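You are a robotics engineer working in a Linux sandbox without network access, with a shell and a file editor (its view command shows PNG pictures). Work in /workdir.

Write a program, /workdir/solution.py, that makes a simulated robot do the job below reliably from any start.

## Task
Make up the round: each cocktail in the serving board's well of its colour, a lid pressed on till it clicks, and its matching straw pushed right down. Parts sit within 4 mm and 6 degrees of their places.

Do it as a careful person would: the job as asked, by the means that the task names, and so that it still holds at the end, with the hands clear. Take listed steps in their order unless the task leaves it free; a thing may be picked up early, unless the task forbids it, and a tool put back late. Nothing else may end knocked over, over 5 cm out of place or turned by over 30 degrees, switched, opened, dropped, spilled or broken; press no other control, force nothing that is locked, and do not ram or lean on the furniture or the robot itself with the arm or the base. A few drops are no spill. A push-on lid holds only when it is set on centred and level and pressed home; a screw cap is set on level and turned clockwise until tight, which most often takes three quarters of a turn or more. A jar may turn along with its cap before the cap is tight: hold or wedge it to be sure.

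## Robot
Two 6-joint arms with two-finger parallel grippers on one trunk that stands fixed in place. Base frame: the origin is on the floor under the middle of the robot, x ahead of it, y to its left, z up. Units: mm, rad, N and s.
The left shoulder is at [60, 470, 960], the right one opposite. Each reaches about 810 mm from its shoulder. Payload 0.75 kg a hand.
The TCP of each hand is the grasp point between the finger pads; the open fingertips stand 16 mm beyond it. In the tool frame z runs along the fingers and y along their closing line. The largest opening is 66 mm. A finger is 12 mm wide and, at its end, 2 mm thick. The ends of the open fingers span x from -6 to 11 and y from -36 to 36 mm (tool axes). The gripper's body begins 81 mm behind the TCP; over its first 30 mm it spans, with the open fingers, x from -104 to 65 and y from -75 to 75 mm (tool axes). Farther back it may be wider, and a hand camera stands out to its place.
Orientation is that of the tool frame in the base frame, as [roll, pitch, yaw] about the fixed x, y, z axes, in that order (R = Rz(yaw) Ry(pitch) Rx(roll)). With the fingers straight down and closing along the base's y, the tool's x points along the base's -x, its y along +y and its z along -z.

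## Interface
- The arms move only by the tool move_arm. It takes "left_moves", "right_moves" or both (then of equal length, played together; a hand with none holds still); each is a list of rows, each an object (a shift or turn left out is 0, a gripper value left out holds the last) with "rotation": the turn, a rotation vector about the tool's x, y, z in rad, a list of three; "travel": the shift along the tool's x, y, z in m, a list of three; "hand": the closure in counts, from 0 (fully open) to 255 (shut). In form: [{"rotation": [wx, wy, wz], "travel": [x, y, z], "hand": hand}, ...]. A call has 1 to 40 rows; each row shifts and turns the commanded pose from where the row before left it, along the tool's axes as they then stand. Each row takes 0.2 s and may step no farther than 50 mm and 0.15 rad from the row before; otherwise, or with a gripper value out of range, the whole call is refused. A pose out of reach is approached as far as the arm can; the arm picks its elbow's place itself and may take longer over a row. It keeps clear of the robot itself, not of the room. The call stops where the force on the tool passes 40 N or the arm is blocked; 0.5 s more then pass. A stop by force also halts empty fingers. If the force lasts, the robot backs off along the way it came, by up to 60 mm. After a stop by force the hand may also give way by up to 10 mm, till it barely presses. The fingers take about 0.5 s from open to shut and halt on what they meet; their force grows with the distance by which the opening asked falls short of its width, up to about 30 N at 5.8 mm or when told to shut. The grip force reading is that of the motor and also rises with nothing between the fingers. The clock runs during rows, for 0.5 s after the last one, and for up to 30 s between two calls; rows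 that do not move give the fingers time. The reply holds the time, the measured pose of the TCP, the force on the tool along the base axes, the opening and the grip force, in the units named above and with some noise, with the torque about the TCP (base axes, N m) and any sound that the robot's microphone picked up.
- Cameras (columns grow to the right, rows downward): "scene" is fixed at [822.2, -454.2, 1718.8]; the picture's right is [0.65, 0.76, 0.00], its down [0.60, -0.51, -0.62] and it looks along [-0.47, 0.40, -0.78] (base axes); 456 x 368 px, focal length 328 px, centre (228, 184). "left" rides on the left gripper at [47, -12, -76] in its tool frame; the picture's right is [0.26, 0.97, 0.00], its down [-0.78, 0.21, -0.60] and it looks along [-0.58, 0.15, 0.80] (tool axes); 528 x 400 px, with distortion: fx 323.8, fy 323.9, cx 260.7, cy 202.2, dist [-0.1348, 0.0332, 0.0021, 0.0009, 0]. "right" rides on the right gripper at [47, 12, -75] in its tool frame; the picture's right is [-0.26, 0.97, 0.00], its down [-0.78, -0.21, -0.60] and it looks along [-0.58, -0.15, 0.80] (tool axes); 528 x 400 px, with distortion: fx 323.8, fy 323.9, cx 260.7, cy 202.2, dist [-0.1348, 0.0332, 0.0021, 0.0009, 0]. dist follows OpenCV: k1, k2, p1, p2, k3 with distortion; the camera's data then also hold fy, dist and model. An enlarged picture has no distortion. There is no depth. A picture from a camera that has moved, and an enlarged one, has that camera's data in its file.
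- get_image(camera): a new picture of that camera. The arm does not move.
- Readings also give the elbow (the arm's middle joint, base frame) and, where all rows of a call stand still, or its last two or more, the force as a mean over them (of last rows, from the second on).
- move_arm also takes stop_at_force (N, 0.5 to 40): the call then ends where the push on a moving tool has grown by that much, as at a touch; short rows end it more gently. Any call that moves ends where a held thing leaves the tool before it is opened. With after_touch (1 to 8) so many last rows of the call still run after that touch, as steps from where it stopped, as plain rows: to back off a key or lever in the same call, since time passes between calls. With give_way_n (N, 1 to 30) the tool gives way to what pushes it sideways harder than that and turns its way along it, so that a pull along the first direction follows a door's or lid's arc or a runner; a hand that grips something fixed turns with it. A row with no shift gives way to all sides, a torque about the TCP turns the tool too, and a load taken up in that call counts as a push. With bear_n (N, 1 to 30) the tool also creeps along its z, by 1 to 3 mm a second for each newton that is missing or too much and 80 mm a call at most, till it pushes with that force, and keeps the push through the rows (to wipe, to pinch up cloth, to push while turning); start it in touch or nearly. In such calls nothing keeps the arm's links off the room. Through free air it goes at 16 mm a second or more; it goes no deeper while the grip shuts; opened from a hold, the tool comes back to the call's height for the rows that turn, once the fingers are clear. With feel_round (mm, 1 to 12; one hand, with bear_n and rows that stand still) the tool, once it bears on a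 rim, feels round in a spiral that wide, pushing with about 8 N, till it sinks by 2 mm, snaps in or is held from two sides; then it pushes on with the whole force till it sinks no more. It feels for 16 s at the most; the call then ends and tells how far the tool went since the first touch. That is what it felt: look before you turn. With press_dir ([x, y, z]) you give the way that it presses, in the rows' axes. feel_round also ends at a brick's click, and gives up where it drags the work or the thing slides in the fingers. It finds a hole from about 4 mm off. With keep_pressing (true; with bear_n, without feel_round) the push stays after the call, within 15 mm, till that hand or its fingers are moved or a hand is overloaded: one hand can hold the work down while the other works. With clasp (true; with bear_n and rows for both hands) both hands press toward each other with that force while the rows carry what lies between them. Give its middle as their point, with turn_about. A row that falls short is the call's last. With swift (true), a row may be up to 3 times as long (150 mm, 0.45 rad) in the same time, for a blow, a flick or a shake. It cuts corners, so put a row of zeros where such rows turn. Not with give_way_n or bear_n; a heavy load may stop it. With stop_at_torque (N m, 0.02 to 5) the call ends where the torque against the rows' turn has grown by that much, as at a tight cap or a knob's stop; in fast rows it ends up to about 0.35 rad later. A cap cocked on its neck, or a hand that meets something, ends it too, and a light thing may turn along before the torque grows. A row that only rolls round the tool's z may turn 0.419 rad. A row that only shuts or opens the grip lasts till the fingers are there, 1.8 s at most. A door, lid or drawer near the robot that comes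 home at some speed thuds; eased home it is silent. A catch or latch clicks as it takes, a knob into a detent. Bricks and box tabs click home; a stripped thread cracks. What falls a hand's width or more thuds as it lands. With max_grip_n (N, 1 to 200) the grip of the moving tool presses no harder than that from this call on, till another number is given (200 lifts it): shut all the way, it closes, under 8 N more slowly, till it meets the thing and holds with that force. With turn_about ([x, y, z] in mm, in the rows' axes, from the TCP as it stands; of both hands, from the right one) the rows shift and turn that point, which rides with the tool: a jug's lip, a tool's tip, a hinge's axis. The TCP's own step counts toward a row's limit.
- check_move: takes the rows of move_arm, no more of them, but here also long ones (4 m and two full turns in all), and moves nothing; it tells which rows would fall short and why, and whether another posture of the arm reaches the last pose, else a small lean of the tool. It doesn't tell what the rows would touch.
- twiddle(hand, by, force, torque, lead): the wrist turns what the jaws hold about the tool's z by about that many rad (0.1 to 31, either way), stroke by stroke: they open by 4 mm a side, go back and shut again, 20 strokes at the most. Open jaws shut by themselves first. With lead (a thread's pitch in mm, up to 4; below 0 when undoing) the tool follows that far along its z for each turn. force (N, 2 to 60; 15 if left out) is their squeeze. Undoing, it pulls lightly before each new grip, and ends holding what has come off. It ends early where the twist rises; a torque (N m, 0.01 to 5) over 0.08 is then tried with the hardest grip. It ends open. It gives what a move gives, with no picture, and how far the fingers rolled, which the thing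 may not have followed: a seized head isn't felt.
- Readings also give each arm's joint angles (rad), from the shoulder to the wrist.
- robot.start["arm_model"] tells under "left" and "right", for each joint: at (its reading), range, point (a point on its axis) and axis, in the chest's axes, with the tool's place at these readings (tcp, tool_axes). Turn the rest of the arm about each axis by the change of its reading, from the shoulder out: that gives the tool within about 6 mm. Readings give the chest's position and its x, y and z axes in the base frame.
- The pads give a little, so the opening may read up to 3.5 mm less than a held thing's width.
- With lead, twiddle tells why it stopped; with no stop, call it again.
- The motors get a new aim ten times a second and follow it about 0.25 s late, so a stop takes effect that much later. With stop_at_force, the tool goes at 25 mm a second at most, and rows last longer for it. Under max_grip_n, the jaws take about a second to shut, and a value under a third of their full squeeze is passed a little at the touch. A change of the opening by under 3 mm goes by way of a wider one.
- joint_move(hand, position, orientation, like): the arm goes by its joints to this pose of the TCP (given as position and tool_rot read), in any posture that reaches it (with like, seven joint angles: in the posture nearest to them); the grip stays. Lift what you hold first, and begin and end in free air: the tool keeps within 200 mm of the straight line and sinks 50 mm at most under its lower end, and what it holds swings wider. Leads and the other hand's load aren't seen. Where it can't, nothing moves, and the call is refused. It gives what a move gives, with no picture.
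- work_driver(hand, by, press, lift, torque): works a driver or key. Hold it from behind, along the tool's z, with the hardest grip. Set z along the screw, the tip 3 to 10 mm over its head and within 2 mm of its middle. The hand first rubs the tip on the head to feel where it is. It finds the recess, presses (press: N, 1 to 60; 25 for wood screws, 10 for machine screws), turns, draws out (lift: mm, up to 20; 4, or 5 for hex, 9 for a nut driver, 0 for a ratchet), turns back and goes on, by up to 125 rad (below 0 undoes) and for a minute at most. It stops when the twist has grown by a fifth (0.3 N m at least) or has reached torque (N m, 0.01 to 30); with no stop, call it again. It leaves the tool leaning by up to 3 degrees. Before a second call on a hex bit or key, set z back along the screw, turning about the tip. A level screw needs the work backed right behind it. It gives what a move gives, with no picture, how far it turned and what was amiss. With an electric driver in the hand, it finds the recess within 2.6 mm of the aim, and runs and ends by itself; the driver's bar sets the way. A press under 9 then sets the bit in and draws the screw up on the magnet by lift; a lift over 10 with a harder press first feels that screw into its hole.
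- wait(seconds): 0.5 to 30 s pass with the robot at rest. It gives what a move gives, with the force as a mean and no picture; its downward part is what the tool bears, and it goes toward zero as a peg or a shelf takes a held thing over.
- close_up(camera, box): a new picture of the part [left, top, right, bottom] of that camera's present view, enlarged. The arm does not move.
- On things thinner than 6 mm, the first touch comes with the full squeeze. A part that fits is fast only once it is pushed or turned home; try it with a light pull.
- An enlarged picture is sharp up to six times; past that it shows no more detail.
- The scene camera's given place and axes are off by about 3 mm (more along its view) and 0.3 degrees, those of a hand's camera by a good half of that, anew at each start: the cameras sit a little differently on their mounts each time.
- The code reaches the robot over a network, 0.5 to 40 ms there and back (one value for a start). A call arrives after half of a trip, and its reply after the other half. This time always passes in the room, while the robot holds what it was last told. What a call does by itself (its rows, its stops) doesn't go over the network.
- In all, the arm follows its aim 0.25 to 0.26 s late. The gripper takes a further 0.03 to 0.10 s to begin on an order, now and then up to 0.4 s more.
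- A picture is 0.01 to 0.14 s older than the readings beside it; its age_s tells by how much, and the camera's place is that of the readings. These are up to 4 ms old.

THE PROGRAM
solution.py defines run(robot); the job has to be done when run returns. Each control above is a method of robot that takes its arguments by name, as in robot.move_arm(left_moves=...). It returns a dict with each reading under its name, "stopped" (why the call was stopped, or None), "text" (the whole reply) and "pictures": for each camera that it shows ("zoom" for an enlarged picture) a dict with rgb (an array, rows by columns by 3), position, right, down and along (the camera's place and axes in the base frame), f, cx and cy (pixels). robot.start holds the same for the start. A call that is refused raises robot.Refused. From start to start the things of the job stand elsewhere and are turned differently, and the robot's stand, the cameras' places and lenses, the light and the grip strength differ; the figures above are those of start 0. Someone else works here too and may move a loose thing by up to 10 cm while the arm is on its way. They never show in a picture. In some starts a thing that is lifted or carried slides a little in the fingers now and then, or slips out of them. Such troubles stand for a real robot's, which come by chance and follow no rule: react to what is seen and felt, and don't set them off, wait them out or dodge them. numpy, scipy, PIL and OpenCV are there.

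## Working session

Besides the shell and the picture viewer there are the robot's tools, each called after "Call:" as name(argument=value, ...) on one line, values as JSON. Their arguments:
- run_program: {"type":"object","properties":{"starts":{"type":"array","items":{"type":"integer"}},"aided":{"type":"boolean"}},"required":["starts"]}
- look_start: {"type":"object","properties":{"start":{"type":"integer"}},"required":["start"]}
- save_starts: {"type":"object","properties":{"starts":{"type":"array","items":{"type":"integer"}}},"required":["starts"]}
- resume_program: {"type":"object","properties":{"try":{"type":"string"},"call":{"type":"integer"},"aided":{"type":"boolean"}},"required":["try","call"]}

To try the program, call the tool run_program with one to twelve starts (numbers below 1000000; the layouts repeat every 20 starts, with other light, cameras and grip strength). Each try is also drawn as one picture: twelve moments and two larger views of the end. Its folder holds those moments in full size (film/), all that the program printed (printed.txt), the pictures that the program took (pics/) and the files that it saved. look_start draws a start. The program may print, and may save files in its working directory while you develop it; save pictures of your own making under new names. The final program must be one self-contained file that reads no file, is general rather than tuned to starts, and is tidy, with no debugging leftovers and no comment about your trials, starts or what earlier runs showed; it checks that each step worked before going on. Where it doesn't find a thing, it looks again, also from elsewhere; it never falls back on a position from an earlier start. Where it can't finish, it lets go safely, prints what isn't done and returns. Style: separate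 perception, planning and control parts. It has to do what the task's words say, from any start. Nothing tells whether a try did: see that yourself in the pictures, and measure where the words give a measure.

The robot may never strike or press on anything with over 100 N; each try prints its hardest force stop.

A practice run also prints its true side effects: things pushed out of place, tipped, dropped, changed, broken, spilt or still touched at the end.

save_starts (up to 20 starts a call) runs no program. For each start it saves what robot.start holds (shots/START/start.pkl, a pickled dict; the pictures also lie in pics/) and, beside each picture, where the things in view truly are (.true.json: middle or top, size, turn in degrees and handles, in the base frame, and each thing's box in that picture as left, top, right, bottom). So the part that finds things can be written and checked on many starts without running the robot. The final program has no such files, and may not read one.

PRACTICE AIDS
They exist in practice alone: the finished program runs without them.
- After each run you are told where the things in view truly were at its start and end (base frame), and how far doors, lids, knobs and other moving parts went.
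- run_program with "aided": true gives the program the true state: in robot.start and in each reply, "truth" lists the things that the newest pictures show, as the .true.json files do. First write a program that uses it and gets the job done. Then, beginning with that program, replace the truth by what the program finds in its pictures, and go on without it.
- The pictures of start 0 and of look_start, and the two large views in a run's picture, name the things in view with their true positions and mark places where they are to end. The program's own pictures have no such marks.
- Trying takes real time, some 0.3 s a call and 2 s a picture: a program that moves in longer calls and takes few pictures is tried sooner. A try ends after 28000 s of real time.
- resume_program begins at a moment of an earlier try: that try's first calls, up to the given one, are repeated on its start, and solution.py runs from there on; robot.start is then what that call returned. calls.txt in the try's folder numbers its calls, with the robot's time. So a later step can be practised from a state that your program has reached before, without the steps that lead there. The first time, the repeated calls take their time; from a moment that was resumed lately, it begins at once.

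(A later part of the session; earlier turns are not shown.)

View /workdir/view/a.png

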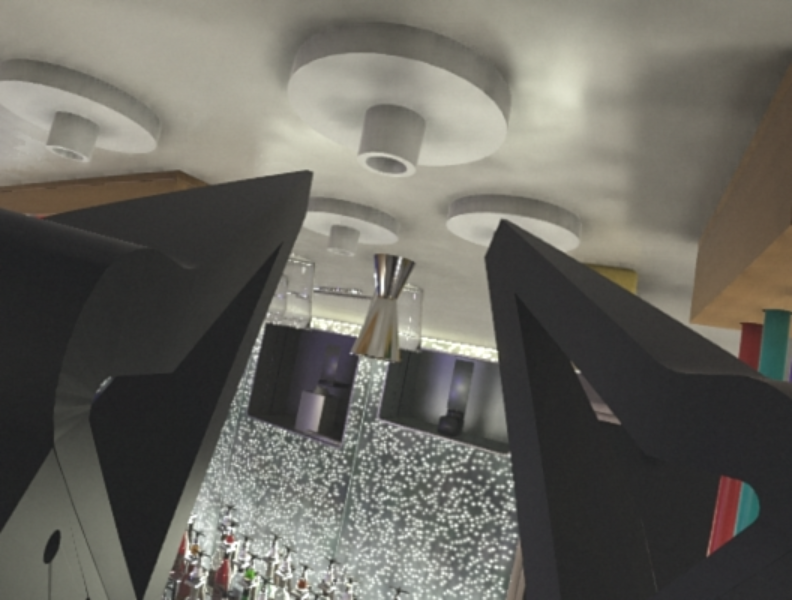

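Call:
run_program(starts=[66,67,68,69,70,71,72,73,1074,2095,3116,4137])

```text
start 66: the program ran to its end; ended at 658 s after 482 calls; force stops 0; side effects: none; picture: runs/027_start66/film.png
truly, at the start (base frame, mm): serving board middle [379.0, -36.0, 864.0], turned -91.0 degrees; teal cocktail middle [372.0, -264.0, 889.0], turned -15.0 degrees; teal straw middle [343.0, 426.0, 926.0], turned -104.0 degrees; yellow cocktail middle [269.0, -324.0, 889.0], turned -106.0 degrees; yellow straw middle [277.0, 442.0, 926.0], turned -104.0 degrees; red cocktail middle [356.0, -424.0, 889.0], turned -47.0 degrees; red straw middle [376.0, 418.0, 926.0], turned -104.0 degrees; purple cocktail middle [267.0, -231.0, 889.0], turned -6.0 degrees; purple straw middle [310.0, 434.0, 926.0], turned -104.0 degrees; cup lid middle [296.0, 203.0, 862.0], turned -82.0 degrees; cup lid middle [296.0, 330.0, 862.0], turned 25.0 degrees; cup lid middle [435.0, 204.0, 862.0], turned 13.0 degrees; cup lid middle [400.0, 301.0, 862.0], turned -96.0 degrees; straw stand middle [327.0, 430.0, 870.0], turned -14.0 degrees; plastic cup middle [515.0, -60.0, 887.0], turned 30.0 degrees; sponge middle [540.0, 330.0, 866.0]
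truly, at the end (base frame, mm): serving board middle [379.0, -36.0, 864.0], turned -91.0 degrees; teal cocktail middle [392.0, 94.0, 895.0], turned -28.0 degrees; teal straw middle [392.0, 94.0, 930.0], turned -145.0 degrees; yellow cocktail middle [391.0, 8.0, 895.0], turned -86.0 degrees; yellow straw middle [391.0, 9.0, 930.0], turned -162.0 degrees; red cocktail middle [389.0, -80.0, 895.0], turned 4.0 degrees; red straw middle [389.0, -80.0, 930.0], turned 136.0 degrees; purple cocktail middle [388.0, -165.0, 895.0], turned -11.0 degrees; purple straw middle [388.0, -166.0, 930.0], turned 131.0 degrees; cup lid middle [388.0, -165.0, 940.0], turned -139.0 degrees; cup lid middle [392.0, 94.0, 940.0], turned 8.0 degrees; cup lid middle [389.0, -80.0, 940.0], turned -30.0 degrees; cup lid middle [391.0, 8.0, 940.0], turned -124.0 degrees; straw stand middle [326.0, 431.0, 870.0], turned -14.0 degrees; tall glass middle [380.0, 620.0, 925.0], turned -90.0 degrees; shaker lid middle [580.0, 500.0, 1004.0], turned -90.0 degrees

start 67: the program ran to its end; ended at 597 s after 453 calls; force stops 0; side effects: none; picture: runs/027_start67/film.png
truly, at the start (base frame, mm): serving board middle [394.0, 11.0, 864.0], turned -90.0 degrees; teal cocktail middle [515.0, -176.0, 889.0], turned -81.0 degrees; teal straw middle [419.0, 442.0, 926.0], turned -121.0 degrees; yellow cocktail middle [340.0, -393.0, 889.0], turned 129.0 degrees; yellow straw middle [360.0, 477.0, 926.0], turned -121.0 degrees; red cocktail middle [453.0, -311.0, 889.0], turned 14.0 degrees; red straw middle [448.0, 425.0, 926.0], turned -121.0 degrees; purple cocktail middle [349.0, -217.0, 889.0], turned 56.0 degrees; purple straw middle [390.0, 460.0, 926.0], turned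 -121.0 degrees; cup lid middle [408.0, 242.0, 862.0], turned -101.0 degrees; cup lid middle [362.0, 341.0, 862.0], turned -93.0 degrees; cup lid middle [510.0, 250.0, 862.0], turned 85.0 degrees; cup lid middle [451.0, 346.0, 862.0], turned -90.0 degrees; plastic cup middle [565.0, -10.0, 887.0], turned 30.0 degrees; straw stand middle [404.0, 451.0, 870.0], turned -31.0 degrees; plastic cup middle [620.0, 70.0, 887.0], turned -10.0 degrees
truly, at the end (base frame, mm): serving board middle [394.0, 11.0, 864.0], turned -90.0 degrees; teal cocktail middle [404.0, 141.0, 895.0], turned -11.0 degrees; teal straw middle [403.0, 142.0, 930.0], turned -161.0 degrees; yellow cocktail middle [403.0, 54.0, 895.0], turned -176.0 degrees; yellow straw middle [403.0, 55.0, 930.0], turned -174.0 degrees; red cocktail middle [404.0, -31.0, 895.0], turned 46.0 degrees; red straw middle [403.0, -31.0, 930.0], turned -135.0 degrees; purple cocktail middle [404.0, -118.0, 895.0], turned 60.0 degrees; purple straw middle [404.0, -117.0, 930.0], turned 122.0 degrees; cup lid middle [403.0, 54.0, 940.0], turned -118.0 degrees; cup lid middle [404.0, -118.0, 940.0], turned -160.0 degrees; cup lid middle [404.0, -31.0, 940.0], turned 57.0 degrees; cup lid middle [404.0, 141.0, 940.0], turned -147.0 degrees; straw stand middle [401.0, 449.0, 870.0], turned -32.0 degrees; tall glass middle [430.0, 670.0, 925.0], turned -90.0 degrees; shaker lid middle [630.0, 550.0, 1004.0], turned -90.0 degrees

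start 68: the program ran to its end; ended at 672 s after 494 calls; force stops 0; side effects: none; picture: runs/027_start68/film.png
truly, at the start (base frame, mm): serving board middle [391.0, -58.0, 864.0], turned -88.0 degrees; teal cocktail middle [412.0, -279.0, 889.0], turned -90.0 degrees; teal straw middle [320.0, 421.0, 926.0], turned -81.0 degrees; yellow cocktail middle [276.0, -326.0, 889.0], turned 39.0 degrees; yellow straw middle [253.0, 411.0, 926.0], turned -81.0 degrees; red cocktail middle [389.0, -413.0, 889.0], turned 13.0 degrees; red straw middle [354.0, 426.0, 926.0], turned -81.0 degrees; purple cocktail middle [280.0, -146.0, 889.0], turned -17.0 degrees; purple straw middle [286.0, 416.0, 926.0], turned -81.0 degrees; cup lid middle [281.0, 200.0, 862.0], turned -87.0 degrees; cup lid middle [286.0, 334.0, 862.0], turned -95.0 degrees; cup lid middle [380.0, 181.0, 862.0], turned -116.0 degrees; cup lid middle [374.0, 301.0, 862.0], turned 90.0 degrees; straw stand middle [303.0, 418.0, 870.0], turned 9.0 degrees; sponge middle [540.0, 330.0, 866.0]; shaker lid middle [580.0, 500.0, 1004.0], turned -90.0 degrees
truly, at the end (base frame, mm): serving board middle [391.0, -58.0, 864.0], turned -88.0 degrees; teal cocktail middle [398.0, 72.0, 895.0], turned -80.0 degrees; teal straw middle [397.0, 72.0, 930.0], turned -121.0 degrees; yellow cocktail middle [400.0, -15.0, 895.0], turned 58.0 degrees; yellow straw middle [400.0, -16.0, 930.0], turned -124.0 degrees; red cocktail middle [402.0, -101.0, 895.0], turned 59.0 degrees; red straw middle [403.0, -101.0, 930.0], turned 152.0 degrees; purple cocktail middle [405.0, -188.0, 895.0], turned -33.0 degrees; purple straw middle [405.0, -187.0, 930.0], turned 160.0 degrees; cup lid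 middle [405.0, -188.0, 940.0], turned -148.0 degrees; cup lid middle [398.0, 72.0, 940.0], turned -164.0 degrees; cup lid middle [400.0, -15.0, 940.0], turned -130.0 degrees; cup lid middle [402.0, -101.0, 940.0], turned 29.0 degrees; straw stand middle [301.0, 419.0, 870.0], turned 9.0 degrees; tall glass middle [380.0, 620.0, 925.0], turned -90.0 degrees; shaker lid middle [580.0, 500.0, 1004.0], turned -90.0 degrees

start 69: the program ran to its end; ended at 704 s after 432 calls; force stops 0; side effects: none; picture: runs/027_start69/film.png
truly, at the start (base frame, mm): serving board middle [441.0, 26.0, 864.0], turned -90.0 degrees; teal cocktail middle [463.0, -244.0, 889.0], turned -12.0 degrees; teal straw middle [430.0, 440.0, 926.0], turned -77.0 degrees; yellow cocktail middle [368.0, -389.0, 889.0], turned -8.0 degrees; yellow straw middle [363.0, 425.0, 926.0], turned -77.0 degrees; red cocktail middle [461.0, -390.0, 889.0], turned -58.0 degrees; red straw middle [463.0, 448.0, 926.0], turned -77.0 degrees; purple cocktail middle [360.0, -283.0, 889.0], turned -103.0 degrees; purple straw middle [397.0, 433.0, 926.0], turned -77.0 degrees; cup lid middle [313.0, 24.0, 862.0], turned -100.0 degrees; cup lid middle [357.0, 346.0, 862.0], turned -90.0 degrees; cup lid middle [332.0, 210.0, 862.0], turned -75.0 degrees; cup lid middle [468.0, 344.0, 862.0], turned -94.0 degrees; plastic cup middle [565.0, -10.0, 887.0], turned 30.0 degrees; jigger middle [590.0, 220.0, 894.0], turned -90.0 degrees; straw stand middle [413.0, 436.0, 870.0], turned 13.0 degrees
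truly, at the end (base frame, mm): serving board middle [441.0, 25.0, 864.0], turned -90.0 degrees; teal cocktail middle [452.0, 154.0, 895.0], turned 37.0 degrees; teal straw middle [430.0, 440.0, 926.0], turned -77.0 degrees; yellow cocktail middle [451.0, 69.0, 895.0], turned 49.0 degrees; yellow straw middle [364.0, 428.0, 926.0], turned -74.0 degrees; red cocktail middle [450.0, -18.0, 895.0], turned -10.0 degrees; red straw middle [463.0, 448.0, 926.0], turned -77.0 degrees; purple cocktail middle [452.0, -105.0, 895.0], turned -93.0 degrees; purple straw middle [397.0, 436.0, 926.0], turned -82.0 degrees; cup lid middle [450.0, -18.0, 940.0], turned -114.0 degrees; cup lid middle [452.0, -105.0, 940.0], turned -153.0 degrees; cup lid middle [451.0, 69.0, 940.0], turned -78.0 degrees; cup lid middle [452.0, 154.0, 940.0], turned -115.0 degrees; straw stand middle [413.0, 436.0, 870.0], turned 13.0 degrees; tall glass middle [430.0, 670.0, 925.0], turned -90.0 degrees; shaker lid middle [630.0, 550.0, 1004.0], turned -90.0 degrees
Trouble: the purple straw was not gripped
Trouble: the purple straw is not where it was
Not done: the purple straw is not pushed down
Not done: the red straw is not pushed down
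Not done: the yellow straw is not pushed down
Not done: the teal straw is not pushed down

start 70: the program ran to its end; ended at 711 s after 531 calls; force stops 0; side effects: none; picture: runs/027_start70/film.png
truly, at the start (base frame, mm): serving board middle [436.0, -44.0, 864.0], turned -90.0 degrees; teal cocktail middle [446.0, -298.0, 889.0], turned -77.0 degrees; teal straw middle [486.0, 411.0, 926.0], turned -92.0 degrees; yellow cocktail middle [318.0, -325.0, 889.0], turned -71.0 degrees; yellow straw middle [418.0, 414.0, 926.0], turned -92.0 degrees; red cocktail middle [444.0, -395.0, 889.0], turned -60.0 degrees; red straw middle [520.0, 410.0, 926.0], turned -92.0 degrees; purple cocktail middle [329.0, -194.0, 889.0], turned 167.0 degrees; purple straw middle [452.0, 412.0, 926.0], turned -92.0 degrees; cup lid middle [341.0, 219.0, 862.0], turned 79.0 degrees; cup lid middle [334.0, 328.0, 862.0], turned 97.0 degrees; cup lid middle [458.0, 197.0, 862.0], turned 120.0 degrees; cup lid middle [467.0, 302.0, 862.0], turned -94.0 degrees; plastic cup middle [565.0, -60.0, 887.0], turned 30.0 degrees; straw stand middle [469.0, 412.0, 870.0], turned -2.0 degrees; jigger middle [590.0, 170.0, 894.0], turned -90.0 degrees
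truly, at the end (base frame, mm): serving board middle [436.0, -45.0, 864.0], turned -90.0 degrees; teal cocktail middle [448.0, 83.0, 895.0], turned 5.0 degrees; teal straw middle [448.0, 83.0, 930.0], turned -140.0 degrees; yellow cocktail middle [447.0, -3.0, 895.0], turned -49.0 degrees; yellow straw middle [447.0, -3.0, 930.0], turned -144.0 degrees; red cocktail middle [446.0, -88.0, 895.0], turned -16.0 degrees; red straw middle [446.0, -88.0, 930.0], turned 161.0 degrees; purple cocktail middle [446.0, -175.0, 895.0], turned 159.0 degrees; purple straw middle [445.0, -175.0, 930.0], turned 155.0 degrees; cup lid middle [448.0, 83.0, 940.0], turned 77.0 degrees; cup lid middle [446.0, -88.0, 940.0], turned 44.0 degrees; cup lid middle [447.0, -3.0, 940.0], turned 105.0 degrees; cup lid middle [446.0, -175.0, 940.0], turned -156.0 degrees; straw stand middle [468.0, 411.0, 870.0], turned -2.0 degrees; tall glass middle [430.0, 620.0, 925.0], turned -90.0 degrees; shaker lid middle [630.0, 500.0, 1004.0], turned -90.0 degrees

start 71: the program ran to its end; ended at 657 s after 427 calls; force stops 0; side effects: none; picture: runs/027_start71/film.png
truly, at the start (base frame, mm): serving board middle [383.0, -51.0, 864.0], turned -88.0 degrees; teal cocktail middle [415.0, -281.0, 889.0], turned 96.0 degrees; teal straw middle [362.0, 419.0, 926.0], turned -103.0 degrees; yellow cocktail middle [319.0, -463.0, 889.0], turned 12.0 degrees; yellow straw middle [296.0, 435.0, 926.0], turned -103.0 degrees; red cocktail middle [414.0, -452.0, 889.0], turned 16.0 degrees; red straw middle [395.0, 411.0, 926.0], turned -103.0 degrees; purple cocktail middle [296.0, -332.0, 889.0], turned -71.0 degrees; purple straw middle [329.0, 427.0, 926.0], turned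 -103.0 degrees; cup lid middle [277.0, 72.0, 862.0], turned 179.0 degrees; cup lid middle [297.0, 257.0, 862.0], turned 110.0 degrees; cup lid middle [456.0, 203.0, 862.0], turned -2.0 degrees; cup lid middle [429.0, 323.0, 862.0], turned -81.0 degrees; plastic cup middle [515.0, -60.0, 887.0], turned 30.0 degrees; jigger middle [540.0, 170.0, 894.0], turned -90.0 degrees; straw stand middle [346.0, 423.0, 870.0], turned -13.0 degrees
truly, at the end (base frame, mm): serving board middle [383.0, -51.0, 864.0], turned -88.0 degrees; teal cocktail middle [389.0, 78.0, 895.0], turned 128.0 degrees; teal straw middle [389.0, 79.0, 930.0], turned -145.0 degrees; yellow cocktail middle [393.0, -8.0, 895.0], turned 67.0 degrees; yellow straw middle [394.0, -7.0, 930.0], turned -150.0 degrees; red cocktail middle [395.0, -94.0, 895.0], turned 59.0 degrees; red straw middle [395.0, -94.0, 930.0], turned -165.0 degrees; purple cocktail middle [279.0, -377.0, 876.0], turned 171.0 degrees; purple straw middle [329.0, 427.0, 926.0], turned -103.0 degrees; cup lid middle [393.0, -8.0, 940.0], turned 165.0 degrees; cup lid middle [389.0, 78.0, 940.0], turned 102.0 degrees; cup lid middle [395.0, -94.0, 940.0], turned -56.0 degrees; cup lid middle [429.0, 323.0, 862.0], turned -81.0 degrees; straw stand middle [346.0, 423.0, 870.0], turned -13.0 degrees; tall glass middle [380.0, 620.0, 925.0], turned -90.0 degrees; shaker lid middle [580.0, 500.0, 1004.0], turned -90.0 degrees
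Trouble: the purple cup is not where it was
Not done: the purple cocktail is not in its well
Not done: the purple cocktail has no lid pressed on
Not done: the purple straw is not pushed down

start 72: the program ran to its end; ended at 666 s after 507 calls; force stops 0; side effects: none; picture: runs/027_start72/film.png
truly, at the start (base frame, mm): serving board middle [473.0, 1.0, 864.0], turned -87.0 degrees; teal cocktail middle [523.0, -242.0, 889.0], turned -73.0 degrees; teal straw middle [497.0, 467.0, 926.0], turned -103.0 degrees; yellow cocktail middle [429.0, -463.0, 889.0], turned 162.0 degrees; yellow straw middle [431.0, 482.0, 926.0], turned -103.0 degrees; red cocktail middle [523.0, -356.0, 889.0], turned -1.0 degrees; red straw middle [531.0, 459.0, 926.0], turned -103.0 degrees; purple cocktail middle [397.0, -229.0, 889.0], turned 13.0 degrees; purple straw middle [464.0, 475.0, 926.0], turned -103.0 degrees; cup lid middle [376.0, 227.0, 862.0], turned -93.0 degrees; cup lid middle [382.0, 329.0, 862.0], turned -41.0 degrees; cup lid middle [543.0, 242.0, 862.0], turned 24.0 degrees; cup lid middle [513.0, 355.0, 862.0], turned -90.0 degrees; straw stand middle [481.0, 471.0, 870.0], turned -13.0 degrees; plastic cup middle [615.0, -10.0, 887.0], turned 30.0 degrees; jigger middle [640.0, 220.0, 894.0], turned -90.0 degrees
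truly, at the end (base frame, mm): serving board middle [473.0, 1.0, 864.0], turned -87.0 degrees; teal cocktail middle [477.0, 132.0, 895.0], turned -26.0 degrees; teal straw middle [476.0, 132.0, 930.0], turned -142.0 degrees; yellow cocktail middle [481.0, 45.0, 895.0], turned -117.0 degrees; yellow straw middle [480.0, 45.0, 930.0], turned -159.0 degrees; red cocktail middle [485.0, -41.0, 895.0], turned 31.0 degrees; red straw middle [484.0, -41.0, 930.0], turned 152.0 degrees; purple cocktail middle [488.0, -128.0, 895.0], turned 22.0 degrees; purple straw middle [489.0, -129.0, 930.0], turned 139.0 degrees; cup lid middle [488.0, -128.0, 940.0], turned -129.0 degrees; cup lid middle [477.0, 132.0, 940.0], turned -56.0 degrees; cup lid middle [485.0, -41.0, 940.0], turned 29.0 degrees; cup lid middle [481.0, 45.0, 940.0], turned -118.0 degrees; straw stand middle [479.0, 471.0, 870.0], turned -13.0 degrees; tall glass middle [480.0, 670.0, 925.0], turned -90.0 degrees

start 73: the program ran to its end; ended at 657 s after 483 calls; force stops 0; side effects: none; picture: runs/027_start73/film.png
truly, at the start (base frame, mm): serving board middle [375.0, -40.0, 864.0], turned -90.0 degrees; teal cocktail middle [415.0, -297.0, 889.0], turned -168.0 degrees; teal straw middle [344.0, 409.0, 926.0], turned -109.0 degrees; yellow cocktail middle [283.0, -375.0, 889.0], turned -35.0 degrees; yellow straw middle [280.0, 431.0, 926.0], turned -109.0 degrees; red cocktail middle [427.0, -484.0, 889.0], turned -170.0 degrees; red straw middle [376.0, 398.0, 926.0], turned -109.0 degrees; purple cocktail middle [279.0, -276.0, 889.0], turned 24.0 degrees; purple straw middle [312.0, 420.0, 926.0], turned -109.0 degrees; cup lid middle [297.0, 183.0, 862.0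], turned -97.0 degrees; cup lid middle [291.0, 316.0, 862.0], turned -87.0 degrees; cup lid middle [407.0, 193.0, 862.0], turned -148.0 degrees; cup lid middle [392.0, 312.0, 862.0], turned -86.0 degrees; jigger middle [540.0, 170.0, 894.0], turned -90.0 degrees; straw stand middle [328.0, 415.0, 870.0], turned -19.0 degrees; sponge middle [540.0, 330.0, 866.0]
truly, at the end (base frame, mm): serving board middle [375.0, -40.0, 864.0], turned -90.0 degrees; teal cocktail middle [385.0, 88.0, 895.0], turned -154.0 degrees; teal straw middle [384.0, 88.0, 930.0], turned -150.0 degrees; yellow cocktail middle [387.0, 2.0, 895.0], turned -3.0 degrees; yellow straw middle [387.0, 3.0, 930.0], turned -165.0 degrees; red cocktail middle [385.0, -83.0, 895.0], turned -117.0 degrees; red straw middle [384.0, -82.0, 930.0], turned 129.0 degrees; purple cocktail middle [385.0, -170.0, 895.0], turned 24.0 degrees; purple straw middle [386.0, -170.0, 930.0], turned -173.0 degrees; cup lid middle [385.0, -170.0, 940.0], turned -134.0 degrees; cup lid middle [387.0, 2.0, 940.0], turned -108.0 degrees; cup lid middle [385.0, -83.0, 940.0], turned 162.0 degrees; cup lid middle [385.0, 88.0, 940.0], turned -100.0 degrees; straw stand middle [326.0, 415.0, 870.0], turned -19.0 degrees; tall glass middle [380.0, 620.0, 925.0], turned -90.0 degrees; shaker lid middle [580.0, 500.0, 1004.0], turned -90.0 degrees

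start 1074: the program ran to its end; ended at 715 s after 520 calls; force stops 0; side effects: none; picture: runs/027_start1074/film.png
truly, at the start (base frame, mm): serving board middle [416.0, -135.0, 864.0], turned -93.0 degrees; teal cocktail middle [439.0, -384.0, 889.0], turned -79.0 degrees; teal straw middle [454.0, 297.0, 926.0], turned -106.0 degrees; yellow cocktail middle [347.0, -499.0, 889.0], turned -63.0 degrees; yellow straw middle [389.0, 316.0, 926.0], turned -106.0 degrees; red cocktail middle [462.0, -544.0, 889.0], turned 72.0 degrees; red straw middle [487.0, 288.0, 926.0], turned -106.0 degrees; purple cocktail middle [325.0, -390.0, 889.0], turned 25.0 degrees; purple straw middle [422.0, 307.0, 926.0], turned -106.0 degrees; cup lid middle [335.0, 108.0, 862.0], turned -93.0 degrees; cup lid middle [320.0, 199.0, 862.0], turned -80.0 degrees; cup lid middle [444.0, 102.0, 862.0], turned -97.0 degrees; cup lid middle [456.0, 198.0, 862.0], turned -105.0 degrees; plastic cup middle [565.0, -160.0, 887.0], turned 30.0 degrees; straw stand middle [438.0, 302.0, 870.0], turned -16.0 degrees; plastic cup middle [620.0, -80.0, 887.0], turned -10.0 degrees
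truly, at the end (base frame, mm): serving board middle [415.0, -135.0, 864.0], turned -93.0 degrees; teal cocktail middle [433.0, -7.0, 895.0], turned -40.0 degrees; teal straw middle [432.0, -7.0, 930.0], turned -144.0 degrees; yellow cocktail middle [428.0, -94.0, 895.0], turned -13.0 degrees; yellow straw middle [428.0, -93.0, 930.0], turned -166.0 degrees; red cocktail middle [423.0, -180.0, 895.0], turned 121.0 degrees; red straw middle [423.0, -180.0, 930.0], turned 155.0 degrees; purple cocktail middle [418.0, -265.0, 895.0], turned 48.0 degrees; purple straw middle [418.0, -265.0, 930.0], turned 150.0 degrees; cup lid middle [428.0, -94.0, 940.0], turned -113.0 degrees; cup lid middle [423.0, -180.0, 940.0], turned -91.0 degrees; cup lid middle [418.0, -265.0, 940.0], turned -143.0 degrees; cup lid middle [433.0, -7.0, 940.0], turned -140.0 degrees; tall glass middle [430.0, 520.0, 925.0], turned -90.0 degrees; straw stand middle [437.0, 303.0, 870.0], turned -16.0 degrees; plastic cup middle [575.0, -430.0, 887.0], turned 110.0 degrees

start 2095: the program ran to its end; ended at 635 s after 489 calls; force stops 0; side effects: none; picture: runs/027_start2095/film.png
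truly, at the start (base frame, mm): serving board middle [354.0, -53.0, 864.0], turned -96.0 degrees; teal cocktail middle [388.0, -295.0, 889.0], turned 143.0 degrees; teal straw middle [391.0, 442.0, 926.0], turned -62.0 degrees; yellow cocktail middle [316.0, -426.0, 889.0], turned 74.0 degrees; yellow straw middle [331.0, 409.0, 926.0], turned -62.0 degrees; red cocktail middle [418.0, -413.0, 889.0], turned -95.0 degrees; red straw middle [421.0, 458.0, 926.0], turned -62.0 degrees; purple cocktail middle [288.0, -306.0, 889.0], turned 23.0 degrees; purple straw middle [361.0, 426.0, 926.0], turned -62.0 degrees; cup lid middle [279.0, 178.0, 862.0], turned -80.0 degrees; cup lid middle [321.0, 324.0, 862.0], turned -83.0 degrees; cup lid middle [378.0, 188.0, 862.0], turned -110.0 degrees; cup lid middle [420.0, 284.0, 862.0], turned 100.0 degrees; plastic cup middle [515.0, -60.0, 887.0], turned 30.0 degrees; jigger middle [540.0, 170.0, 894.0], turned -90.0 degrees; straw stand middle [376.0, 434.0, 870.0], turned 28.0 degrees
truly, at the end (base frame, mm): serving board middle [354.0, -54.0, 864.0], turned -96.0 degrees; teal cocktail middle [377.0, 73.0, 895.0], turned 164.0 degrees; teal straw middle [377.0, 73.0, 930.0], turned -108.0 degrees; yellow cocktail middle [368.0, -12.0, 895.0], turned 122.0 degrees; yellow straw middle [368.0, -11.0, 930.0], turned -106.0 degrees; red cocktail middle [359.0, -98.0, 895.0], turned -52.0 degrees; red straw middle [359.0, -99.0, 930.0], turned -153.0 degrees; purple cocktail middle [349.0, -184.0, 895.0], turned 32.0 degrees; purple straw middle [349.0, -183.0, 930.0], turned -155.0 degrees; cup lid middle [349.0, -184.0, 940.0], turned -92.0 degrees; cup lid middle [359.0, -98.0, 940.0], turned -144.0 degrees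; cup lid middle [377.0, 74.0, 940.0], turned -119.0 degrees; cup lid middle [368.0, -12.0, 940.0], turned 74.0 degrees; straw stand middle [374.0, 435.0, 870.0], turned 29.0 degrees; tall glass middle [380.0, 620.0, 925.0], turned -90.0 degrees; shaker lid middle [580.0, 500.0, 1004.0], turned -90.0 degrees

start 3116: the program ran to its end; ended at 657 s after 516 calls; force stops 0; side effects: none; picture: runs/027_start3116/film.png
truly, at the start (base frame, mm): serving board middle [383.0, 64.0, 864.0], turned -87.0 degrees; teal cocktail middle [358.0, -221.0, 889.0], turned 3.0 degrees; teal straw middle [413.0, 498.0, 926.0], turned -81.0 degrees; yellow cocktail middle [270.0, -228.0, 889.0], turned -74.0 degrees; yellow straw middle [345.0, 488.0, 926.0], turned -81.0 degrees; red cocktail middle [308.0, -364.0, 889.0], turned 52.0 degrees; red straw middle [446.0, 503.0, 926.0], turned -81.0 degrees; purple cocktail middle [270.0, -139.0, 889.0], turned -85.0 degrees; purple straw middle [379.0, 493.0, 926.0], turned -81.0 degrees; cup lid middle [272.0, 259.0, 862.0], turned -93.0 degrees; cup lid middle [293.0, 395.0, 862.0], turned -116.0 degrees; cup lid middle [370.0, 294.0, 862.0], turned -102.0 degrees; cup lid middle [426.0, 400.0, 862.0], turned -44.0 degrees; coaster middle [530.0, -370.0, 853.0], turned -90.0 degrees; plastic cup middle [525.0, -230.0, 887.0], turned 110.0 degrees; straw stand middle [396.0, 495.0, 870.0], turned 9.0 degrees
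truly, at the end (base frame, mm): serving board middle [383.0, 64.0, 864.0], turned -87.0 degrees; teal cocktail middle [386.0, 195.0, 895.0], turned 62.0 degrees; teal straw middle [386.0, 195.0, 930.0], turned -125.0 degrees; yellow cocktail middle [392.0, 108.0, 895.0], turned -82.0 degrees; yellow straw middle [392.0, 109.0, 930.0], turned -127.0 degrees; red cocktail middle [397.0, 21.0, 895.0], turned 97.0 degrees; red straw middle [397.0, 21.0, 930.0], turned -133.0 degrees; purple cocktail middle [401.0, -65.0, 895.0], turned -93.0 degrees; purple straw middle [401.0, -64.0, 930.0], turned -161.0 degrees; cup lid middle [392.0, 108.0, 940.0], turned -94.0 degrees; cup lid middle [401.0, -65.0, 940.0], turned -126.0 degrees; cup lid middle [397.0, 21.0, 940.0], turned -125.0 degrees; cup lid middle [386.0, 195.0, 940.0], turned -83.0 degrees; straw stand middle [394.0, 495.0, 870.0], turned 9.0 degrees; sponge middle [540.0, 430.0, 866.0]; shaker lid middle [580.0, 600.0, 1004.0], turned -90.0 degrees

start 4137: the program ran to its end; ended at 757 s after 549 calls; force stops 0; side effects: none; picture: runs/027_start4137/film.png
truly, at the start (base frame, mm): serving board middle [375.0, -90.0, 864.0], turned -90.0 degrees; teal cocktail middle [417.0, -369.0, 889.0], turned -127.0 degrees; teal straw middle [391.0, 324.0, 926.0], turned -89.0 degrees; yellow cocktail middle [302.0, -563.0, 889.0], turned -107.0 degrees; yellow straw middle [323.0, 322.0, 926.0], turned -89.0 degrees; red cocktail middle [411.0, -469.0, 889.0], turned -133.0 degrees; red straw middle [425.0, 324.0, 926.0], turned -89.0 degrees; purple cocktail middle [301.0, -340.0, 889.0], turned -54.0 degrees; purple straw middle [357.0, 323.0, 926.0], turned -89.0 degrees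; cup lid middle [310.0, 145.0, 862.0], turned -108.0 degrees; cup lid middle [295.0, 241.0, 862.0], turned -85.0 degrees; cup lid middle [444.0, 152.0, 862.0], turned 116.0 degrees; cup lid middle [401.0, 246.0, 862.0], turned -90.0 degrees; straw stand middle [374.0, 323.0, 870.0], turned 1.0 degrees; jigger middle [540.0, 120.0, 894.0], turned -90.0 degrees; plastic cup middle [515.0, -110.0, 887.0], turned 30.0 degrees
truly, at the end (base frame, mm): serving board middle [375.0, -90.0, 864.0], turned -90.0 degrees; teal cocktail middle [385.0, 40.0, 895.0], turned -65.0 degrees; teal straw middle [385.0, 40.0, 930.0], turned -137.0 degrees; yellow cocktail middle [385.0, -47.0, 895.0], turned -33.0 degrees; yellow straw middle [384.0, -47.0, 930.0], turned -137.0 degrees; red cocktail middle [385.0, -134.0, 895.0], turned -96.0 degrees; red straw middle [384.0, -134.0, 930.0], turned 149.0 degrees; purple cocktail middle [384.0, -219.0, 895.0], turned -45.0 degrees; purple straw middle [385.0, -218.0, 930.0], turned 155.0 degrees; cup lid middle [385.0, -134.0, 940.0], turned -120.0 degrees; cup lid middle [385.0, -47.0, 940.0], turned -118.0 degrees; cup lid middle [384.0, -219.0, 940.0], turned 63.0 degrees; cup lid middle [385.0, 40.0, 940.0], turned -167.0 degrees; tall glass middle [380.0, 570.0, 925.0], turned -90.0 degrees; straw stand middle [372.0, 325.0, 870.0], turned 1.0 degrees; shaker lid middle [580.0, 450.0, 1004.0], turned -90.0 degrees
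Trouble: the red cup is not where it was
```

View /workdir/runs/027_start71/film.png

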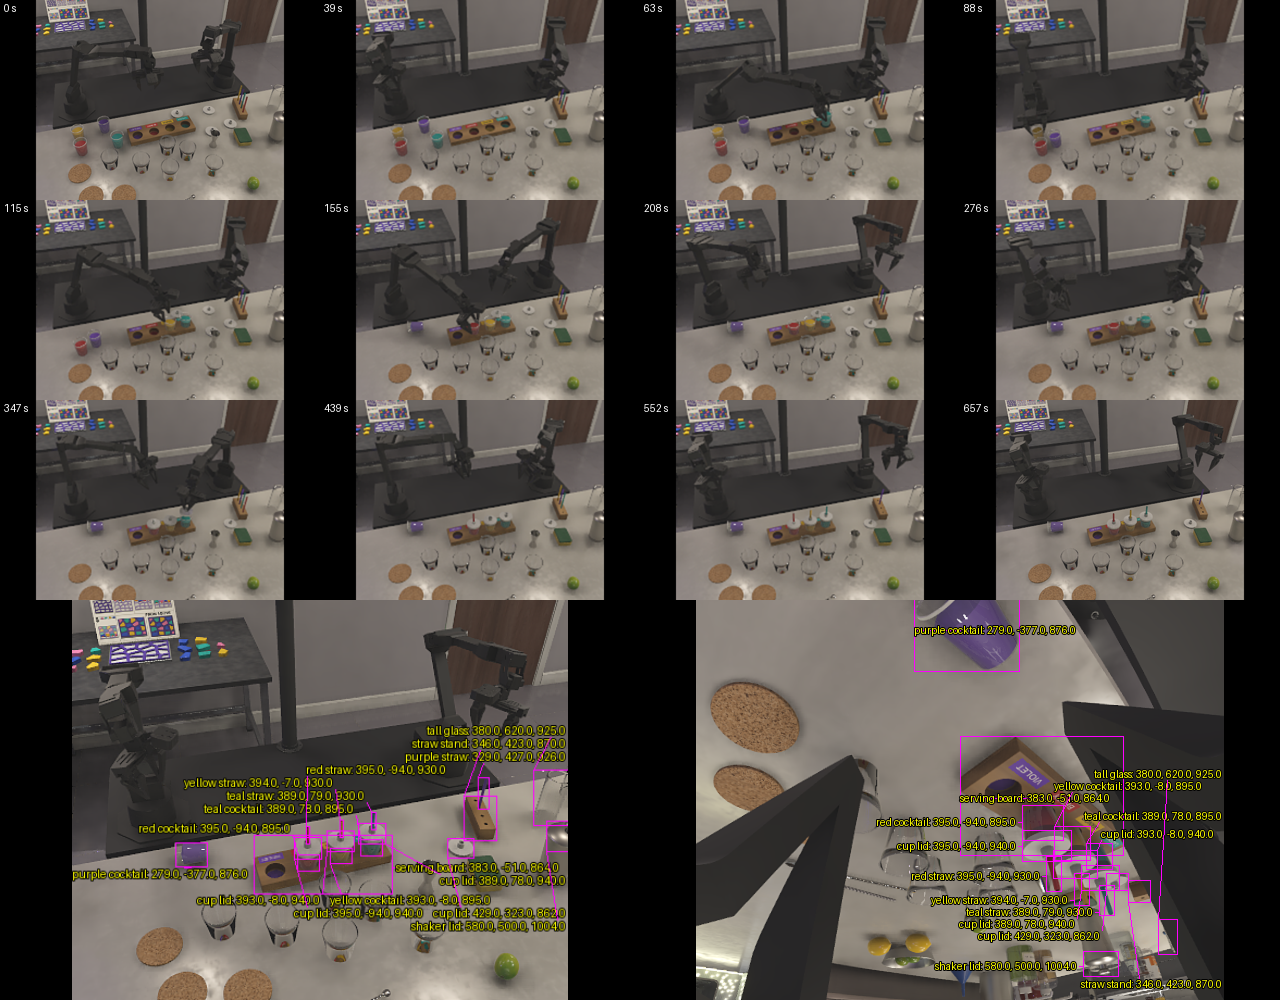

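```bash
cd /workdir/runs/027_start71; awk '{printf "%s:%s:%s ",$1,$2,substr($4,1,1)}' calls.txt | tr ' ' '\n' | awk -F: '$2<260' | tr '\n' ' '; echo; ls pics | grep png | awk -F_ '$1<=215' | sed 's/.png//' | tr '\n' ' '; ls film
```

```text
1:1.4:m 2:2.5:m 3:7.7:m 4:12.7:m 5:12.8:c 6:12.8:c 7:12.9:c 8:12.9:c 9:26.9:g 10:29.8:g 11:38.5:m 12:42.3:m 13:42.4:g 14:43.4:m 15:44.4:m 16:46.1:m 17:46.1:g 18:47.2:m 19:48.3:m 20:49.9:m 21:56.9:m 22:56.9:c 23:57.0:c 24:57.0:g 25:59.7:m 26:60.6:m 27:61.5:m 28:61.6:c 29:61.6:c 30:61.7:g 31:63.1:m 32:64.0:m 33:65.0:m 34:65.9:m 35:65.9:c 36:66.0:c 37:66.0:g 38:67.6:m 39:68.7:m 40:69.8:m 41:71.2:m 42:72.3:m 43:74.0:m 44:74.0:c 45:74.1:c 46:74.2:g 47:81.8:m 48:81.8:g 49:82.9:m 50:84.6:m 51:84.7:g 52:85.8:m 53:86.7:m 54:88.3:m 55:89.9:m 56:97.9:m 57:97.9:c 58:97.9:c 59:98.0:g 60:100.6:m 61:100.7:c 62:100.7:c 63:100.8:g 64:102.2:m 65:103.1:m 66:104.0:m 67:105.0:m 68:105.9:m 69:106.8:m 70:106.8:c 71:106.9:c 72:107.0:g 73:108.6:m 74:109.8:m 75:110.9:m 76:112.2:m 77:113.3:m 78:115.1:m 79:115.1:c 80:115.2:c 81:115.2:g 82:119.8:m 83:125.4:m 84:125.5:g 85:126.5:m 86:128.2:m 87:128.3:g 88:129.4:m 89:130.5:m 90:132.0:m 91:138.8:m 92:138.9:c 93:138.9:c 94:139.0:g 95:141.8:m 96:142.8:m 97:142.8:c 98:142.8:c 99:142.9:g 100:144.3:m 101:145.3:m 102:146.2:m 103:147.1:m 104:148.1:m 105:148.1:c 106:148.1:c 107:148.2:g 108:149.8:m 109:151.0:m 110:152.1:m 111:153.4:m 112:154.6:m 113:156.4:m 114:156.4:c 115:156.5:c 116:156.5:g 117:161.5:m 118:161.5:g 119:162.9:m 120:164.0:m 121:169.2:m 122:172.6:m 123:172.7:c 124:172.7:c 125:172.8:c 126:172.8:c 127:180.5:m 128:180.5:g 129:185.0:m 130:185.1:g 131:189.5:m 132:189.6:g 133:195.3:m 134:195.3:g 135:199.3:m 136:204.1:m 137:204.1:g 138:208.4:m 139:208.4:g 140:212.6:m 141:212.7:g 142:218.6:m 143:218.6:g 144:222.4:m 145:232.5:m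 146:233.6:m 147:240.1:m 148:240.1:g 149:241.4:m 150:242.4:m 151:244.1:m 152:244.1:g 153:245.4:m 154:246.9:m 155:248.4:m 156:252.3:m 157:252.3:c 158:252.4:c 159:252.5:g 160:254.5:m 161:254.6:c 162:254.6:c 163:254.7:g 164:256.6:m 165:257.5:m 166:258.5:m 167:259.4:m 
000_left 000_right 000_scene 006_zoom 008_zoom 009_zoom 010_zoom 011_left 013_right 017_right 022_right 029_zoom 030_zoom 031_right 035_zoom 036_zoom 037_right 043_zoom 044_zoom 045_right 054_zoom 055_zoom 056_right 059_right 062_right 070_zoom 071_zoom 072_right 074_zoom 075_zoom 076_right 084_zoom 085_zoom 086_right 095_zoom 096_zoom 097_right 101_right 104_right 110_zoom 111_zoom 112_right 115_zoom 116_zoom 117_right 124_zoom 125_zoom 126_right 134_zoom 135_zoom 136_right 138_right 145_zoom 146_zoom 147_zoom 148_zoom 150_left 153_left 155_left 158_left 161_right 164_right 166_right 168_right 175_right 179_right 184_zoom 185_zoom 186_right 189_zoom 190_zoom 191_right 202_zoom 203_zoom 204_right 210_left 215_left 00_0s.png
01_39s.png
02_63s.png
03_88s.png
04_115s.png
05_155s.png
06_208s.png
07_276s.png
08_347s.png
09_439s.png
10_552s.png
11_657s.png
```

```bash
cd /workdir/runs/027_start71; python - <<'EOF'
import cv2,numpy as np
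r=lambda n:cv2.resize(cv2.imread(f'pics/{n}.png'),(528,400))
f=lambda n:cv2.resize(cv2.imread(f'film/{n}.png'),(528,400))
cv2.imwrite('/workdir/view/a.png',np.vstack([np.hstack([r('059_right'),r('101_right'),r('104_right')]),np.hstack([f('03_88s'),f('04_115s'),r('138_right')])]))
EOF
```

```text
(no output)
```

View /workdir/view/a.png

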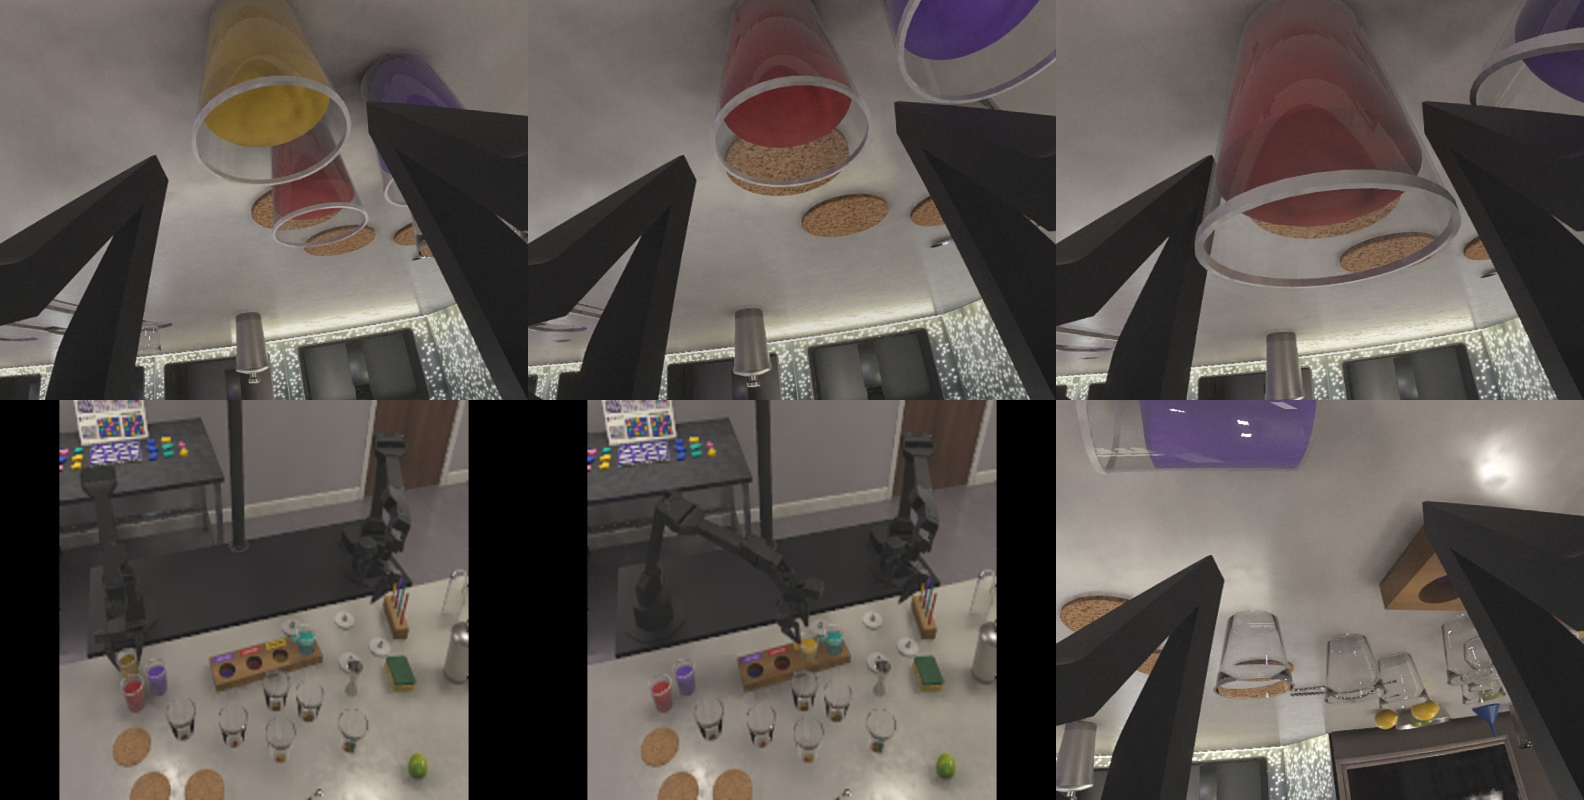

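```bash
cd /workdir/runs/027_start69; awk '{printf "%s:%s:%s ",$1,$2,substr($4,1,1)}' calls.txt | tr ' ' '\n' | awk -F: '$1>372' | tr '\n' ' '; echo; ls pics | grep png | tail -52 | sed 's/.png//' | tr '\n' ' '
```

```text
373:558.3:m 374:559.5:m 375:566.9:m 376:567.0:g 377:568.1:m 378:569.9:m 379:569.9:g 380:571.5:m 381:572.7:m 382:576.3:m 383:584.6:m 384:585.7:m 385:585.8:c 386:585.9:c 387:585.9:c 388:586.0:c 389:595.9:m 390:595.9:g 391:600.0:m 392:600.0:g 393:604.9:m 394:605.0:g 395:611.7:m 396:611.8:g 397:616.4:m 398:621.2:m 399:621.3:g 400:626.1:m 401:626.1:g 402:631.1:m 403:631.2:g 404:637.9:m 405:637.9:g 406:642.4:m 407:643.6:m 408:644.7:m 409:644.8:c 410:644.9:c 411:644.9:c 412:645.0:c 413:654.0:m 414:654.0:g 415:658.6:m 416:658.6:g 417:663.4:m 418:663.5:g 419:670.1:m 420:670.1:g 421:674.7:m 422:679.5:m 423:679.5:g 424:684.1:m 425:684.1:g 426:688.8:m 427:688.8:g 428:695.4:m 429:695.5:g 430:701.5:m 431:702.7:m 432:703.9:m 
336_zoom 338_left 341_left 346_zoom 347_left 348_zoom 351_zoom 352_left 353_zoom 369_zoom 370_left 371_zoom 375_left 378_left 390_zoom 391_zoom 392_zoom 393_zoom 395_left 397_left 400_left 402_left 405_right 407_right 409_right 412_right 417_left 420_left 427_zoom 428_zoom 429_zoom 430_zoom 432_left 434_left 436_left 438_left 442_right 444_right 446_right 448_right 452_zoom 453_zoom 454_zoom 455_zoom 458_left 460_left 462_left 464_left 467_right 469_right 472_right 474_right 
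```

View /workdir/runs/027_start69/film.png

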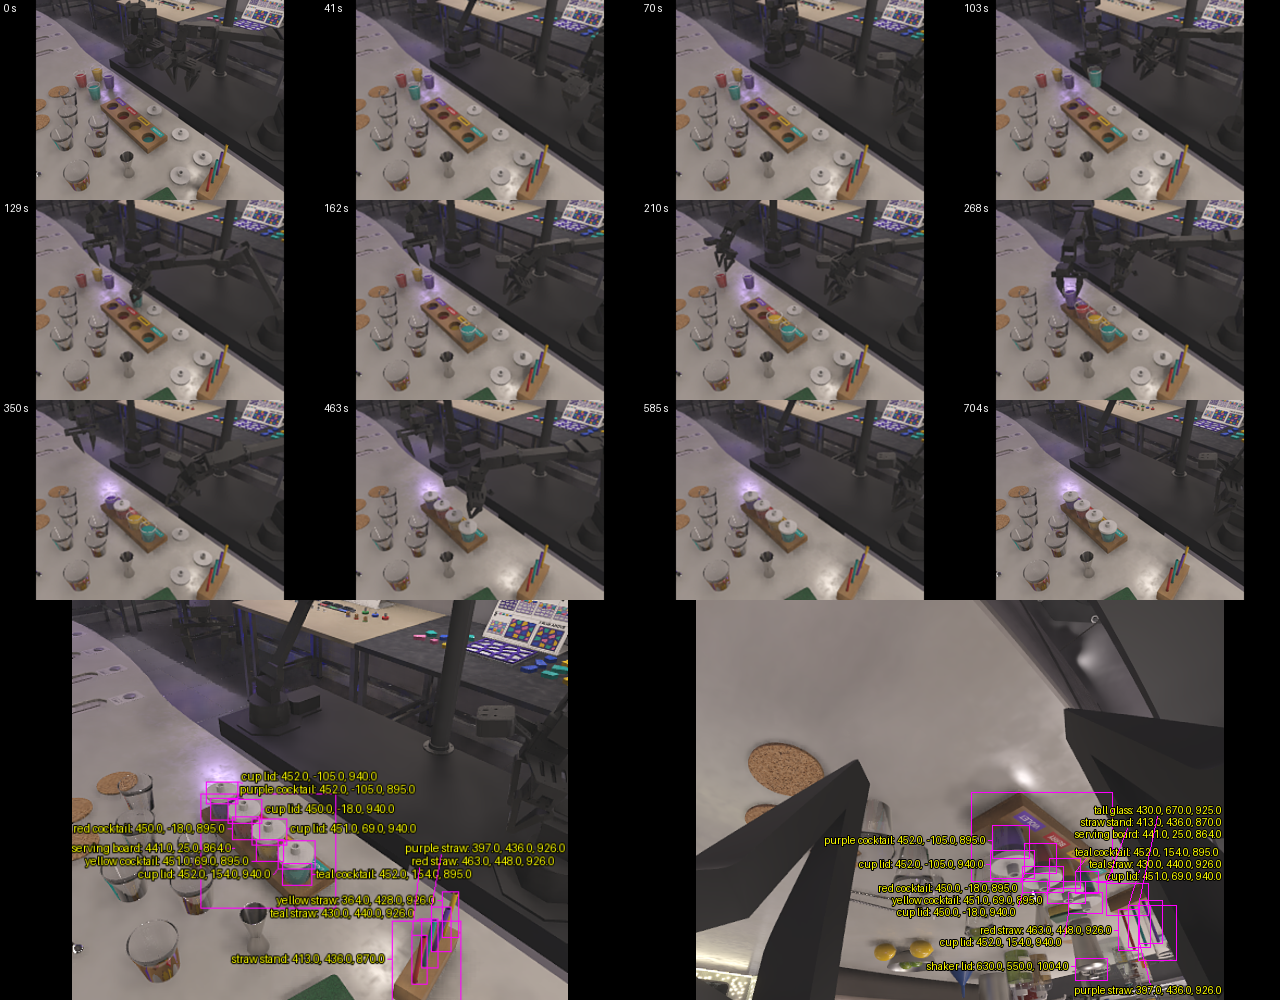

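```bash
cd /workdir/runs/027_start69; python - <<'EOF'
import cv2,numpy as np
r=lambda n:cv2.resize(cv2.imread(f'pics/{n}.png'),(528,400))
cv2.imwrite('/workdir/view/a.png',np.vstack([np.hstack([r('375_left'),r('378_left'),r('393_zoom')]),np.hstack([r('417_left'),r('420_left'),r('432_left')])]))
EOF
```

```text
(no output)
```

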